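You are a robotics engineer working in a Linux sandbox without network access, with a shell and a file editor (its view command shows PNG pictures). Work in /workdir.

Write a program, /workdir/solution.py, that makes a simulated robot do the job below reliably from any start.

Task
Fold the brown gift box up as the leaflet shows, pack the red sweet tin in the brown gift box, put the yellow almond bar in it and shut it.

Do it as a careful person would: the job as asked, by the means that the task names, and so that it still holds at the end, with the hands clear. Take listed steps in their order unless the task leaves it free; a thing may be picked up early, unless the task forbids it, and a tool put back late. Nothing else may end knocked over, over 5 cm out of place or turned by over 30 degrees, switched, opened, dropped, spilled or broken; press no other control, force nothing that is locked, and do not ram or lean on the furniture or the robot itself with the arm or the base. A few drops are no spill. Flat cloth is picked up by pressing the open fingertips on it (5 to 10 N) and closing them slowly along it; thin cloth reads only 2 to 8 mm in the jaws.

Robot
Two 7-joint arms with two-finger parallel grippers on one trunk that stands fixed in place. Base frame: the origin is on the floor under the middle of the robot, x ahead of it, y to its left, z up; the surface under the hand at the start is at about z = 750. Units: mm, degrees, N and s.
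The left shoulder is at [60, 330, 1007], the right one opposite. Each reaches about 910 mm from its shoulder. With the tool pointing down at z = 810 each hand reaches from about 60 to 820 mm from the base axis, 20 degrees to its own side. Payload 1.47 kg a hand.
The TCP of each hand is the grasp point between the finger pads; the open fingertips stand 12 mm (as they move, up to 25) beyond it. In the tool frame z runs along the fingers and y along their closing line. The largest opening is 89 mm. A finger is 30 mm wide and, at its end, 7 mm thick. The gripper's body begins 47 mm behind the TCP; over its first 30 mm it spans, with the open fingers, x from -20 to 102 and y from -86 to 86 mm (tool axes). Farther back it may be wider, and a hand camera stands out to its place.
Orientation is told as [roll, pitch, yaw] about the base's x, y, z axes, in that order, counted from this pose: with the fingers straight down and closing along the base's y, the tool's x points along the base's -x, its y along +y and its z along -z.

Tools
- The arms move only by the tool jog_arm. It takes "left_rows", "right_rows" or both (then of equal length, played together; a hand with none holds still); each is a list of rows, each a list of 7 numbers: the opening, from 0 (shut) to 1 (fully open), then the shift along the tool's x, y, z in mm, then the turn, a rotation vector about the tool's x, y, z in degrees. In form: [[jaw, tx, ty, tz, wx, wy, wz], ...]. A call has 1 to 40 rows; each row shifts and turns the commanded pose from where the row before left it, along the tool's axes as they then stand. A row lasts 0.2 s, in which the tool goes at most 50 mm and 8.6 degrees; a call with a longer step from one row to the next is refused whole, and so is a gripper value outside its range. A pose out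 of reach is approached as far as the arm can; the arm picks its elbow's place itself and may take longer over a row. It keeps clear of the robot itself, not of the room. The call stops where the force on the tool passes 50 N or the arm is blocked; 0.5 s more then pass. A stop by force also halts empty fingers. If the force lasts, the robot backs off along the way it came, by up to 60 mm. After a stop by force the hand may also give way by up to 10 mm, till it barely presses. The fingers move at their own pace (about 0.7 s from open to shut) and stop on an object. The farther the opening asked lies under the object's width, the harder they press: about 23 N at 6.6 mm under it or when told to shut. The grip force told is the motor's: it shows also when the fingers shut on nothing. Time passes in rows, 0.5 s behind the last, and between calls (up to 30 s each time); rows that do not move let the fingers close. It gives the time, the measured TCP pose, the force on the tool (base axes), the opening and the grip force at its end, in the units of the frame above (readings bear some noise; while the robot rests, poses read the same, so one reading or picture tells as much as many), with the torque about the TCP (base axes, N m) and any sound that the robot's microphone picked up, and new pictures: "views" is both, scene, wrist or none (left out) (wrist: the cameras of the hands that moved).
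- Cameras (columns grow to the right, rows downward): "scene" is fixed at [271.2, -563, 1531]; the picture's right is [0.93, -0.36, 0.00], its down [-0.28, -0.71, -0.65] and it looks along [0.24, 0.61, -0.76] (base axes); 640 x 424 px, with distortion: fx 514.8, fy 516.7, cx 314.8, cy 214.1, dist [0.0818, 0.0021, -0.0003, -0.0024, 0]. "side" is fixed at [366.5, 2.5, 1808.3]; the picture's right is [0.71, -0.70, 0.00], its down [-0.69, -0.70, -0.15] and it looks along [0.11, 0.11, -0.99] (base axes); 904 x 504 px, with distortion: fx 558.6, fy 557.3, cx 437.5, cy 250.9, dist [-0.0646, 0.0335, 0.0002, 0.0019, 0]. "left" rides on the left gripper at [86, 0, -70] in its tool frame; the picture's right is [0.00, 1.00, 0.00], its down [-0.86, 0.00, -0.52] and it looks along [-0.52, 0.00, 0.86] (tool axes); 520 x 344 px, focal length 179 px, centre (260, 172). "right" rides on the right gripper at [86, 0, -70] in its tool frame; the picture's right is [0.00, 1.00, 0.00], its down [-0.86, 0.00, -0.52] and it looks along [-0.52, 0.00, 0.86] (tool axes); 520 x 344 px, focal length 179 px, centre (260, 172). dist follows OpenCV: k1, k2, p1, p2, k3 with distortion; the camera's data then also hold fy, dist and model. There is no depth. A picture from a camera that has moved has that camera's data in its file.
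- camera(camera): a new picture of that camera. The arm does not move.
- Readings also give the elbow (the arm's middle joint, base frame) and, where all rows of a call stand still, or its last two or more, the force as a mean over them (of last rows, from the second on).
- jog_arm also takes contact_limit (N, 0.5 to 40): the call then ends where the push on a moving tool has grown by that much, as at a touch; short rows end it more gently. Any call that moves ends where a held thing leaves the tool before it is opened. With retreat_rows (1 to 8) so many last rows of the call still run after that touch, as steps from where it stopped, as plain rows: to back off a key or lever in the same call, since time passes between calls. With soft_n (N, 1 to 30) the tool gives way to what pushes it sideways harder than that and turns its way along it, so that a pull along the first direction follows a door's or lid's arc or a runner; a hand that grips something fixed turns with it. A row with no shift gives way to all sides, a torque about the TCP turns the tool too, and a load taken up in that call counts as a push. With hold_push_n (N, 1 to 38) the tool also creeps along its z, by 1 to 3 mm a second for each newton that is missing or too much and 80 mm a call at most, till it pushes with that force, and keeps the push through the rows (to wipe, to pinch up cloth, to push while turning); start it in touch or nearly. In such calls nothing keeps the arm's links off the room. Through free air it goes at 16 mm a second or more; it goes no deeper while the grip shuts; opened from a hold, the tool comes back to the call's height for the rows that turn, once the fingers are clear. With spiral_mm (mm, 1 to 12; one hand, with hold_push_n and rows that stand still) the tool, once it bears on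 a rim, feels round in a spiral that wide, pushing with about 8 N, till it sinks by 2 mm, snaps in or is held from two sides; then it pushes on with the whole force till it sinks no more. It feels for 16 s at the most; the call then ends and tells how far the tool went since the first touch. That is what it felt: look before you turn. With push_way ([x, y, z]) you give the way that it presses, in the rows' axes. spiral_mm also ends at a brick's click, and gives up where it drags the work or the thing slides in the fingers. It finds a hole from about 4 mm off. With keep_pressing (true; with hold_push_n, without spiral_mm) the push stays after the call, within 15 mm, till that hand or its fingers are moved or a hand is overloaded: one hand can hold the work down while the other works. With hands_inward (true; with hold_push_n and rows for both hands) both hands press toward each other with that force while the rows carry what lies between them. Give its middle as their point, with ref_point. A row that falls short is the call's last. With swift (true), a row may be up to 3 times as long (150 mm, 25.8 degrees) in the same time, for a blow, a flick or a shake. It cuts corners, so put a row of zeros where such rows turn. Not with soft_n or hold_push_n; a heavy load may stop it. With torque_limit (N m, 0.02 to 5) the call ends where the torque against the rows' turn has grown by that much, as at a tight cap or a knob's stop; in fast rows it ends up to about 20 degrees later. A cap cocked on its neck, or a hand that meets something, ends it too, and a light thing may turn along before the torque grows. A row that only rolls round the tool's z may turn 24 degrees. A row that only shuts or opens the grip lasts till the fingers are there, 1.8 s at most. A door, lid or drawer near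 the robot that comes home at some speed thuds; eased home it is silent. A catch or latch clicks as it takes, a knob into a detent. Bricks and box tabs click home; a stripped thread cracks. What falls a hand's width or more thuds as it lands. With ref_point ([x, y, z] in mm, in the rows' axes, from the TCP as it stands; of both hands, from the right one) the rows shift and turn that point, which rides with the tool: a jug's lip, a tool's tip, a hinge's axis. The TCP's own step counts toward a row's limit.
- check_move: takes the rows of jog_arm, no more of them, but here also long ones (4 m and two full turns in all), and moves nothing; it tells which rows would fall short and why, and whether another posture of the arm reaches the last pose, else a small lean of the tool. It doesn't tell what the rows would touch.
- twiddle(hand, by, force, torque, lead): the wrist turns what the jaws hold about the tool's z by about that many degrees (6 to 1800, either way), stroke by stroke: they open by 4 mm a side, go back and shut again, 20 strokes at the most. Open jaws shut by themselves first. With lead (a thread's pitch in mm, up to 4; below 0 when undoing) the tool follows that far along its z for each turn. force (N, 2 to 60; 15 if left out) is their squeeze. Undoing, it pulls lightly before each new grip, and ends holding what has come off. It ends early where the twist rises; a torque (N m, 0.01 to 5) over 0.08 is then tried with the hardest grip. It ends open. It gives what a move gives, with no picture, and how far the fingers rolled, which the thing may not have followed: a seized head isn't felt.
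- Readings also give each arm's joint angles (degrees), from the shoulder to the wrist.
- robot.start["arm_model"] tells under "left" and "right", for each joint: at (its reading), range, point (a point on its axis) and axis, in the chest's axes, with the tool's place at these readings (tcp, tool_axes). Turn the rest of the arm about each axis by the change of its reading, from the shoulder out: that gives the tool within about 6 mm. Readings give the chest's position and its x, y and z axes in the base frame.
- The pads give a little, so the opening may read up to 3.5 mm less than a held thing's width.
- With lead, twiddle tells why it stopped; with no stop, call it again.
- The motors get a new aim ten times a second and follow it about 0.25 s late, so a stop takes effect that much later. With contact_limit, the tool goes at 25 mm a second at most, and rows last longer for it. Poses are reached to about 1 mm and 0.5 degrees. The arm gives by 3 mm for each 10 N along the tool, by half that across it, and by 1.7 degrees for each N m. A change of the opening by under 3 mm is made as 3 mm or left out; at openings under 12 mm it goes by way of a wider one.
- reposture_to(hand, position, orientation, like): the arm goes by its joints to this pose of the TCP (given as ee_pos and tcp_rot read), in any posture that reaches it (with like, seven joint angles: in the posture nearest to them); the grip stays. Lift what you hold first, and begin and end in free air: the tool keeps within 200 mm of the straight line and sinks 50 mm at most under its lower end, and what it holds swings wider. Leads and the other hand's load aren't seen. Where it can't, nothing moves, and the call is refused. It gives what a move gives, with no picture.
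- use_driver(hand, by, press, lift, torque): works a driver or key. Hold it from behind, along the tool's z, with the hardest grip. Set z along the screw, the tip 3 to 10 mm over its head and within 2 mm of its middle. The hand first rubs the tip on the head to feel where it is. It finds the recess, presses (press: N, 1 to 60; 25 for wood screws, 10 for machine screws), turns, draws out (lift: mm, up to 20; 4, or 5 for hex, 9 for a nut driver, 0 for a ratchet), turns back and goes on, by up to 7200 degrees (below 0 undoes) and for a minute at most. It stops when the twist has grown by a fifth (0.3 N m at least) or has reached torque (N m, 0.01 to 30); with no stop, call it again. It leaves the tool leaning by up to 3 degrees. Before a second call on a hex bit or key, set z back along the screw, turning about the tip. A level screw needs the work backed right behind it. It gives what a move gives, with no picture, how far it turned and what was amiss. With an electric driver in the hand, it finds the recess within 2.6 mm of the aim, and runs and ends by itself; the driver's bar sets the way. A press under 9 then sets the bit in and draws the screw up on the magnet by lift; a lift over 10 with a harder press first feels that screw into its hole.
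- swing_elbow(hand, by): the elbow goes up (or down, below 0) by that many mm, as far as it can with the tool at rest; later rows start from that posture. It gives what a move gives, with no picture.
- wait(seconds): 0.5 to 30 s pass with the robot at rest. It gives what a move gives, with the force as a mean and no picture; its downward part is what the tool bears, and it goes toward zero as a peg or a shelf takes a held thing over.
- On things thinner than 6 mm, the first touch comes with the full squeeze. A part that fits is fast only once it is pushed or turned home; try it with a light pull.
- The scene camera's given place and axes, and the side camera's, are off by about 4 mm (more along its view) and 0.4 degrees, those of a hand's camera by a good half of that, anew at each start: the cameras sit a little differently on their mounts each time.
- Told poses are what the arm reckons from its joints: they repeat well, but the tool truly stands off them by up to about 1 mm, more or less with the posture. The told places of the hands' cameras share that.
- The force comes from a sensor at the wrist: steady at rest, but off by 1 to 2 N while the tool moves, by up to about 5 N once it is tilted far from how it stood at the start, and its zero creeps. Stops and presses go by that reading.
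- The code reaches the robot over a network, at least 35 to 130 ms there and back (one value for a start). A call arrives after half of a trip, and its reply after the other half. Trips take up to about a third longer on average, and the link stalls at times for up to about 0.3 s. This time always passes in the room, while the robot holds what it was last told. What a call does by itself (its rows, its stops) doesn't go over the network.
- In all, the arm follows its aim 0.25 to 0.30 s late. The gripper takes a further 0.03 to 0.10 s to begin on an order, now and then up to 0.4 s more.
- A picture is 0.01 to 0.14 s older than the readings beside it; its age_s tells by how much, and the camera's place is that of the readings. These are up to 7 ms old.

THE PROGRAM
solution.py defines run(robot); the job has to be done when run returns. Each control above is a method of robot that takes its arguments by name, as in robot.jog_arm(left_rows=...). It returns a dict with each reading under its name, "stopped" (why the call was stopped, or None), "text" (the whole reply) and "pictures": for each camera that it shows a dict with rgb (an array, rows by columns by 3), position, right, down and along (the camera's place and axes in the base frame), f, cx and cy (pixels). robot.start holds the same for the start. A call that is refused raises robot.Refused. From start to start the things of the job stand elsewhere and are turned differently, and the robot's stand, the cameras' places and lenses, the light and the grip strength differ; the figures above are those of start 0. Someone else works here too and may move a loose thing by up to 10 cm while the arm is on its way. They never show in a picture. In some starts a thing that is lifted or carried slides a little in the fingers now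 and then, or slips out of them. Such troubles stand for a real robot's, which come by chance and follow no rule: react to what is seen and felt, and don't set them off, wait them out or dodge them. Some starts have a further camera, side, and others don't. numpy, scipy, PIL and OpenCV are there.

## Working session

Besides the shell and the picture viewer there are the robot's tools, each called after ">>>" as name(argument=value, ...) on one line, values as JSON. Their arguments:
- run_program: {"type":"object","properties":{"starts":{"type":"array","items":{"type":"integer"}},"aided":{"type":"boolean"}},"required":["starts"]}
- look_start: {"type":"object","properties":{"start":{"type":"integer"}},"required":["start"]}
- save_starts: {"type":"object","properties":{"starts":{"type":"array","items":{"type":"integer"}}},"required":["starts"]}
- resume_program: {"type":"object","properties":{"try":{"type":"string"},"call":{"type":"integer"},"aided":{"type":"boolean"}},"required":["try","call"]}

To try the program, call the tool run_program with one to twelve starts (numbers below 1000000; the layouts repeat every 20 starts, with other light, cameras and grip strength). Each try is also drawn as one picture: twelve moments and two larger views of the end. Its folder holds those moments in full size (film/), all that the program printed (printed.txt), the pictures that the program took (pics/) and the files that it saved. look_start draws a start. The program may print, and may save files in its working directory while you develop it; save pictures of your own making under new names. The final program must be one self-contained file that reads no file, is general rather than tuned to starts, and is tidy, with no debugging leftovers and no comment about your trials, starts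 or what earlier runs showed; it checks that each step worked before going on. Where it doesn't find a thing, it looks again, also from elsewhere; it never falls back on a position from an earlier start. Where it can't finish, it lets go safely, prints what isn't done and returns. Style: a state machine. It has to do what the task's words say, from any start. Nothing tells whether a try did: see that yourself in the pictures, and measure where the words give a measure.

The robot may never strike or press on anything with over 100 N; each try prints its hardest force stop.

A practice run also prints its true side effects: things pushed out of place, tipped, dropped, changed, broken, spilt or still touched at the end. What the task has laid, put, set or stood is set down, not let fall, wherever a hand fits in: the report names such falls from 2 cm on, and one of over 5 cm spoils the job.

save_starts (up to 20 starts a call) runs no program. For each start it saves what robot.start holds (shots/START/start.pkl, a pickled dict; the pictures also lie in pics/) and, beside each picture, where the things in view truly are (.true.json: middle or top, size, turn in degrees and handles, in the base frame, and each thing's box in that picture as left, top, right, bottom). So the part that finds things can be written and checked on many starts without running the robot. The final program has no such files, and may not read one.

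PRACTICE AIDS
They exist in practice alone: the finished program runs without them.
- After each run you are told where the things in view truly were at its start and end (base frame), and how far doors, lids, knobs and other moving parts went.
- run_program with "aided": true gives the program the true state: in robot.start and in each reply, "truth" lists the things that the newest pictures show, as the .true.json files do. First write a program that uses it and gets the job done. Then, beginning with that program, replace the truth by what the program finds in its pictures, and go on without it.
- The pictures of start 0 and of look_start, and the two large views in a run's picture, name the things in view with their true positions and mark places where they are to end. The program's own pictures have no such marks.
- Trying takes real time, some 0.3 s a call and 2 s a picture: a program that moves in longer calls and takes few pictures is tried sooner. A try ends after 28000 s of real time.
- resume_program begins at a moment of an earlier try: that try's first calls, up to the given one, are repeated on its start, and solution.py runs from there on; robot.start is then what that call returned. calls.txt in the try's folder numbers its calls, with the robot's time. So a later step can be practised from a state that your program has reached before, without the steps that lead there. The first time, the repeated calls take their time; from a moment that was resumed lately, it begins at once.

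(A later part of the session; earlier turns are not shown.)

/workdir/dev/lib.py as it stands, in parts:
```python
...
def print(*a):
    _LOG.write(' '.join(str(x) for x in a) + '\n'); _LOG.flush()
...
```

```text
truly, at the start (base frame, mm): brown gift box middle [572.0, -99.0, 751.0], turned -94.0 degrees; red sweet tin middle [595.0, 208.0, 760.0], turned -88.0 degrees; brown gift box inside top [576.0, -99.0, 753.0], turned -94.0 degrees; yellow almond bar middle [600.0, -410.0, 759.0], turned -90.0 degrees; brown gift box left front ear middle [487.0, 31.0, 751.0], turned to -0.0 degrees (shut 90.0, open 0.0); brown gift box left inner wall middle [586.0, 100.0, 751.0], turned to 0.0 degrees (shut 90.0, open 0.0); brown gift box left wall top middle [584.0, 66.0, 751.0], turned to 0.0 degrees (shut 90.0, open 0.0); brown gift box left outer wall middle [581.0, 31.0, 751.0], turned to 0.0 degrees (shut 90.0, open 0.0); brown gift box front wall middle [477.0, -92.0, 751.0], turned to 0.0 degrees (shut 90.0, open 0.0); brown gift box right front ear middle [470.0, -215.0, 751.0], turned to -0.0 degrees (shut 90.0, open 0.0); brown gift box left back ear middle [675.0, 18.0, 751.0], turned to 0.0 degrees (shut 90.0, open 0.0); brown gift box right outer wall middle [564.0, -228.0, 751.0], turned to 0.0 degrees (shut 90.0, open 0.0); brown gift box right wall top middle [561.0, -263.0, 751.0], turned to 0.0 degrees (shut 90.0, open 0.0); brown gift box right inner wall middle [559.0, -297.0, 751.0], turned to 0.0 degrees (shut 90.0, open 0.0); brown gift box back wall middle [668.0, -105.0, 751.0], turned to -0.0 degrees (shut 90.0, open 0.0); brown gift box right back ear middle [658.0, -228.0, 751.0], turned to 0.0 degrees (shut 90.0, open 0.0)
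truly, at the end (base frame, mm): brown gift box left wall top middle [503.0, -6.0, 814.0], turned to 90.8 degrees (shut 90.0, open 0.0); brown gift box right wall top middle [500.0, -196.0, 814.0], turned to 91.3 degrees (shut 90.0, open 0.0); brown gift box left outer wall middle [503.0, -2.0, 783.0], turned to 89.6 degrees (shut 90.0, open 0.0); brown gift box right outer wall middle [500.0, -199.0, 783.0], turned to 89.6 degrees (shut 90.0, open 0.0); brown gift box left inner wall middle [503.0, -10.0, 783.0], turned to 88.6 degrees (shut 90.0, open 0.0); brown gift box right inner wall middle [500.0, -192.0, 783.0], turned to 88.0 degrees (shut 90.0, open 0.0); brown gift box right lid wing middle [500.0, -184.0, 789.0], turned to 99.7 degrees (shut 90.0, open 0.0); brown gift box left lid wing middle [503.0, -19.0, 789.0], turned to 103.0 degrees (shut 90.0, open 0.0); brown gift box lid middle [502.0, -101.0, 812.0], turned to 91.0 degrees (shut 90.0, open 0.0); brown gift box front wall middle [437.0, -100.0, 783.0], turned to 89.2 degrees (shut 90.0, open 0.0); brown gift box tuck flap middle [440.0, -100.0, 782.0], turned to 88.6 degrees (shut 90.0, open 0.0); brown gift box back wall middle [565.0, -102.0, 783.0], turned to 91.1 degrees (shut 90.0, open 0.0); lid middle [885.0, 175.0, 849.0], turned -75.0 degrees; carob jar middle [885.0, 175.0, 801.0], turned -75.0 degrees
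truly, parts that move: brown gift box left front ear turns from 90 (shut) to 0 (open) degrees: -0 at the start, -14.3 to 166.4 on the way, 89.6 at the end; brown gift box left inner wall turns from 90 (shut) to 0 (open) degrees: 0 at the start, 0 to 110 on the way, 88.6 at the end; brown gift box left wall top turns from 90 (shut) to 0 (open) degrees: 0 at the start, 0 to 94.4 on the way, 90.8 at the end; brown gift box left outer wall turns from 90 (shut) to 0 (open) degrees: 0 at the start, 0 to 90.5 on the way, 89.6 at the end; brown gift box front wall turns from 90 (shut) to 0 (open) degrees: 0 at the start, 0 to 142 on the way, 89.2 at the end; brown gift box right front ear turns from 90 (shut) to 0 (open) degrees: -0 at the start, -14.3 to 166.7 on the way, 89.6 at the end; brown gift box left back ear turns from 90 (shut) to 0 (open) degrees: 0 at the start, -77.2 to 157.1 on the way, 89.5 at the end; brown gift box right outer wall turns from 90 (shut) to 0 (open) degrees: 0 at the start, 0 to 90.4 on the way, 89.6 at the end
While trying to roll the side walls in: the finger is not under the side flap.
While trying to pack the tin and the bar: the bar is no longer where it was.
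The box is folded, packed and shut.

start 1719: the program ran to its end; ended at 429 s after 284 calls; force stops 0; side effects: none; picture: runs/051_start1719/film.png
truly, at the start (base frame, mm): brown gift box middle [482.0, 25.0, 751.0], turned -101.0 degrees; red sweet tin middle [501.0, 312.0, 760.0], turned -116.0 degrees; brown gift box inside top [486.0, 24.0, 753.0], turned -101.0 degrees; yellow almond bar middle [497.0, -305.0, 759.0], turned -99.0 degrees; brown gift box left front ear middle [413.0, 164.0, 751.0], turned to -0.0 degrees (shut 90.0, open 0.0); brown gift box left inner wall middle [520.0, 220.0, 751.0], turned to 0.0 degrees (shut 90.0, open 0.0); brown gift box left wall top middle [514.0, 187.0, 751.0], turned to 0.0 degrees (shut 90.0, open 0.0); brown gift box left outer wall middle [507.0, 152.0, 751.0], turned to 0.0 degrees (shut 90.0, open 0.0); brown gift box right front ear middle [365.0, -78.0, 751.0], turned to -0.0 degrees (shut 90.0, open 0.0); brown gift box right inner wall middle [443.0, -171.0, 751.0], turned to 0.0 degrees (shut 90.0, open 0.0); brown gift box right wall top middle [450.0, -137.0, 751.0], turned to 0.0 degrees (shut 90.0, open 0.0); brown gift box front wall middle [388.0, 43.0, 751.0], turned to 0.0 degrees (shut 90.0, open 0.0); brown gift box right outer wall middle [457.0, -103.0, 751.0], turned to 0.0 degrees (shut 90.0, open 0.0); brown gift box left back ear middle [598.0, 128.0, 751.0], turned to 0.0 degrees (shut 90.0, open 0.0); brown gift box right back ear middle [550.0, -115.0, 751.0], turned to 0.0 degrees (shut 90.0, open 0.0); brown gift box back wall middle [576.0, 6.0, 751.0], turned to -0.0 degrees (shut 90.0, open 0.0)
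truly, at the end (base frame, mm): brown gift box middle [438.0, 46.0, 751.0], turned -90.0 degrees; brown gift box left wall top middle [438.0, 141.0, 814.0], turned to 90.7 degrees (shut 90.0, open 0.0); brown gift box right wall top middle [438.0, -49.0, 814.0], turned to 91.2 degrees (shut 90.0, open 0.0); brown gift box left outer wall middle [438.0, 145.0, 783.0], turned to 89.6 degrees (shut 90.0, open 0.0); brown gift box right outer wall middle [438.0, -53.0, 783.0], turned to 89.6 degrees (shut 90.0, open 0.0); brown gift box left inner wall middle [438.0, 137.0, 783.0], turned to 88.7 degrees (shut 90.0, open 0.0); brown gift box right inner wall middle [438.0, -45.0, 783.0], turned to 88.1 degrees (shut 90.0, open 0.0); brown gift box left lid wing middle [438.0, 129.0, 789.0], turned to 100.8 degrees (shut 90.0, open 0.0); brown gift box right lid wing middle [438.0, -36.0, 789.0], turned to 103.1 degrees (shut 90.0, open 0.0); brown gift box lid middle [438.0, 46.0, 812.0], turned to 90.9 degrees (shut 90.0, open 0.0); brown gift box front wall middle [374.0, 46.0, 783.0], turned to 89.2 degrees (shut 90.0, open 0.0); brown gift box tuck flap middle [377.0, 46.0, 782.0], turned to 88.7 degrees (shut 90.0, open 0.0); brown gift box back wall middle [501.0, 46.0, 783.0], turned to 91.2 degrees (shut 90.0, open 0.0); lid middle [785.0, 275.0, 849.0], turned -75.0 degrees; carob jar middle [785.0, 275.0, 801.0], turned -75.0 degrees; green napkin middle [735.0, 557.0, 768.0], its own corners [[623.0, 605.0, 754.0], [674.0, 532.0, 751.0], [776.0, 557.0, 751.0], [733.0, 671.0, 752.0]], 22% lying open
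truly, parts that move: brown gift box left front ear turns from 90 (shut) to 0 (open) degrees: -0 at the start, -17.8 to 163.6 on the way, 89.6 at the end; brown gift box left inner wall turns from 90 (shut) to 0 (open) degrees: 0 at the start, 0 to 110.1 on the way, 88.7 at the end; brown gift box left wall top turns from 90 (shut) to 0 (open) degrees: 0 at the start, -0.4 to 99.2 on the way, 90.7 at the end; brown gift box left outer wall turns from 90 (shut) to 0 (open) degrees: 0 at the start, 0 to 90.4 on the way, 89.6 at the end; brown gift box right front ear turns from 90 (shut) to 0 (open) degrees: -0 at the start, -17.8 to 167.6 on the way, 89.6 at the end; brown gift box right inner wall turns from 90 (shut) to 0 (open) degrees: 0 at the start, 0 to 108.5 on the way, 88.1 at the end; brown gift box right wall top turns from 90 (shut) to 0 (open) degrees: 0 at the start, 0 to 98.6 on the way, 91.2 at the end; brown gift box front wall turns from 90 (shut) to 0 (open) degrees: 0 at the start, 0 to 143.2 on the way, 89.2 at the end
While trying to roll the side walls in: a side wall would not roll in.
The box is folded, packed and shut.
```

```bash
cd /workdir; cmp solution.py bak/final_v3.py && echo same; python3 dev/packed2.py 051 1504 1525 1546 1567 1588 1609 1630 1651 1683 1719; python3 - <<'E'
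import glob
from PIL import Image, ImageDraw
for s in (1525,1683):
    ps=sorted(glob.glob(f'/workdir/runs/051_start{s}/pics/*.png'))
    print(s,' '.join(p.split('/')[-1][:-4] for p in ps if int(p.split('/')[-1][:3])>(205 if s==1525 else 225)))
E
```

```text
same
1525 215_scene 216_right 217_left 218_side 221_left 223_left 229_scene 230_right 231_left 232_side 233_left 245_scene 246_right 247_left 248_side 251_right 253_right 263_scene 264_right 265_left 266_side 269_right 271_right 277_scene 278_right 279_left 280_side 281_right 288_scene 289_right 290_left 291_side 298_scene 299_right 300_left 301_side 307_scene 308_right 309_left 310_side
1683 239_scene 240_right 241_left 242_side 245_left 247_left 253_scene 254_right 255_left 256_side 257_left 266_scene 267_right 268_left 269_side 272_right 274_right 278_scene 279_right 280_left 281_side 284_right 286_right 292_scene 293_right 294_left 295_side 296_right 303_scene 304_right 305_left 306_side 312_scene 313_right 314_left 315_side 321_scene 322_right 323_left 324_side
```

View /workdir/w/packed.png

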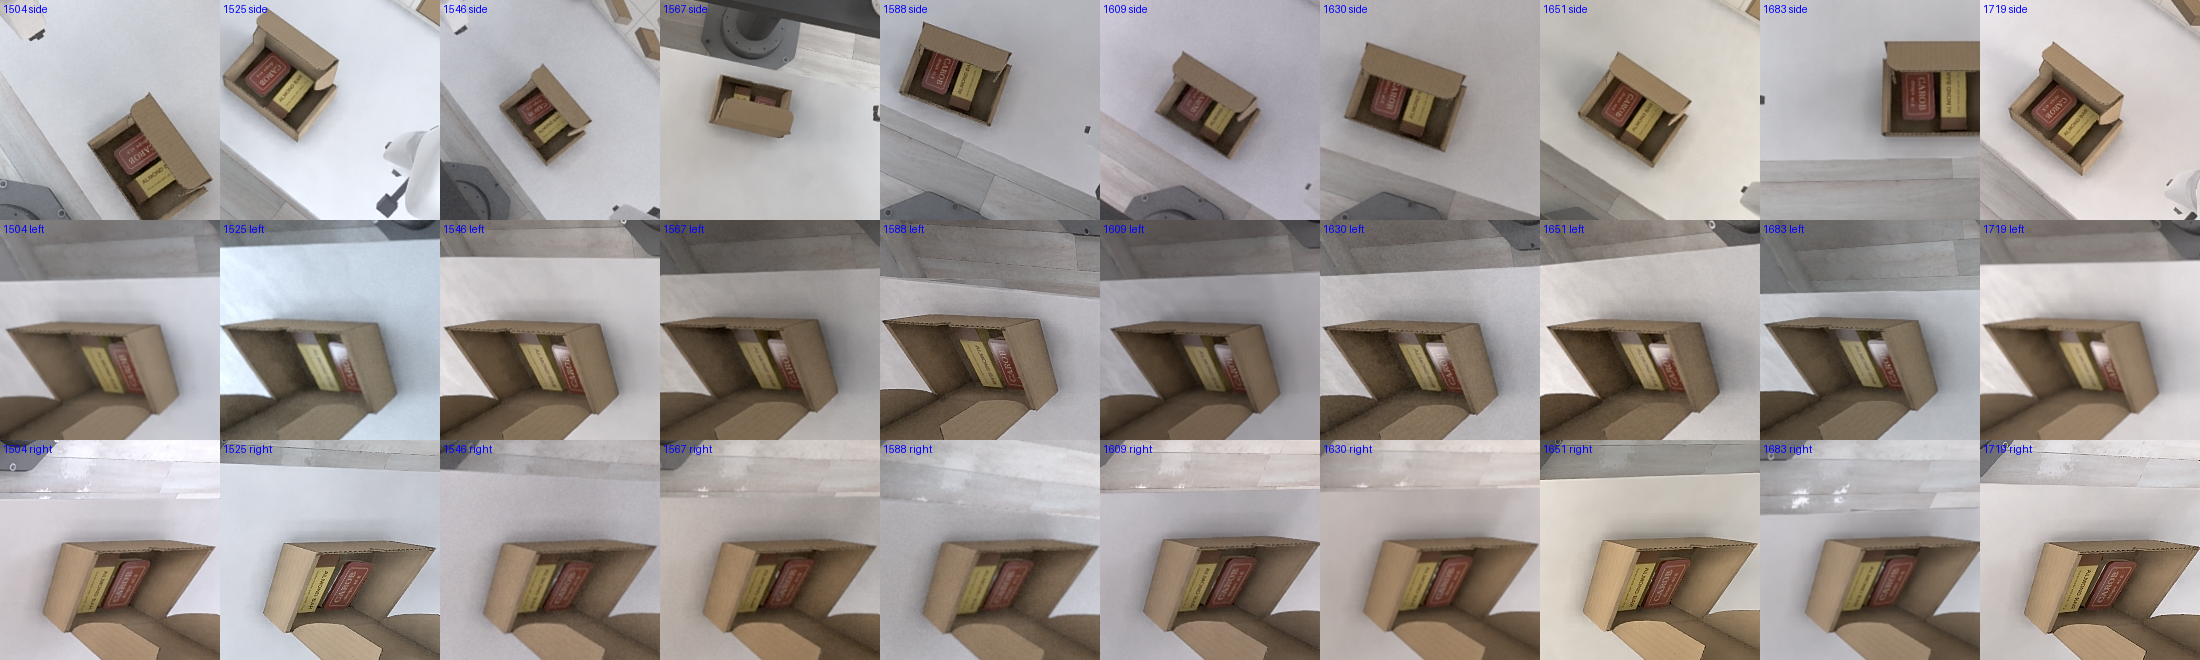

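```bash
cd /workdir; python3 - <<'E'
from PIL import Image, ImageDraw
L=[(1525,'248_side'),(1525,'253_right'),(1525,'266_side'),(1683,'269_side'),(1683,'274_right'),(1683,'281_side')]
o=Image.new('RGB',(1350,520))
for k,(s,n) in enumerate(L):
    im=Image.open(f'/workdir/runs/051_start{s}/pics/{n}.png').convert('RGB').resize((450,260)); ImageDraw.Draw(im).text((3,3),f'{s} {n}',fill=(0,0,255)); o.paste(im,(450*(k%3),260*(k//3)))
o.save('/workdir/w/last.png')
E
grep -n "^\s*#" solution.py | grep -v -- "-----" | cut -c1-130
```

```text
54:# A hand's pose is [x, y, z, lean x, lean y, yaw, opening in mm]: the place of the TCP, the
55:# way that the top of the hand leans, and its turn (0 with its camera toward the robot).
602:# Each is given in the frame of the hand's own side of the box.
606:# Places (Y, Z) of the inner and the outer fingertip that roll a side flap over its ears.
1259:# Each step: what it does, the state that checks it, and the states that carry it out.
```

View /workdir/w/last.png

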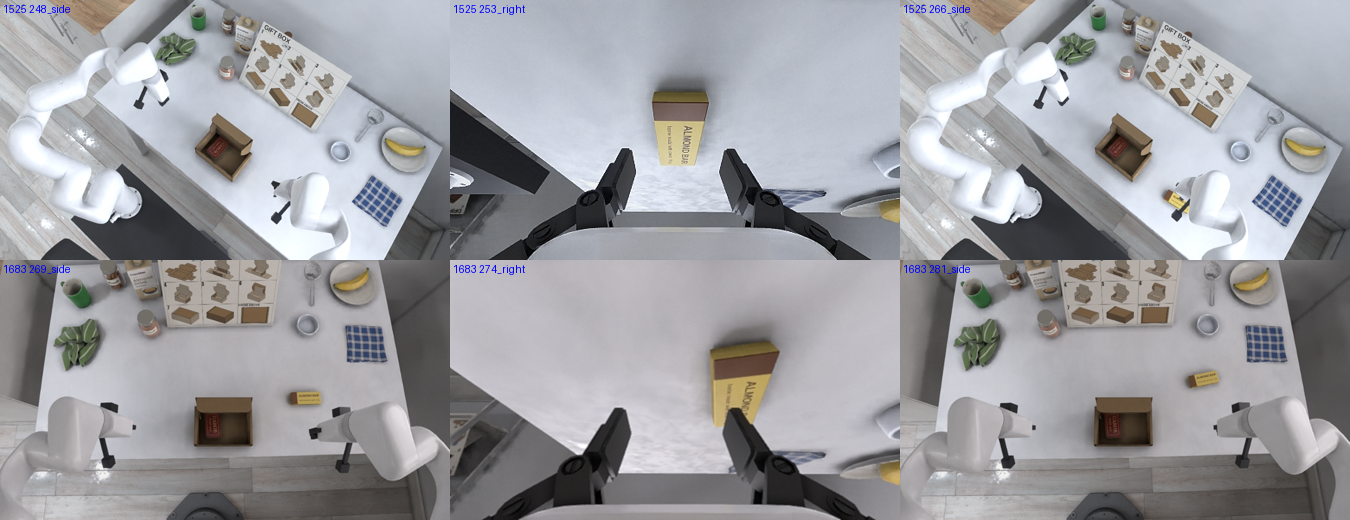

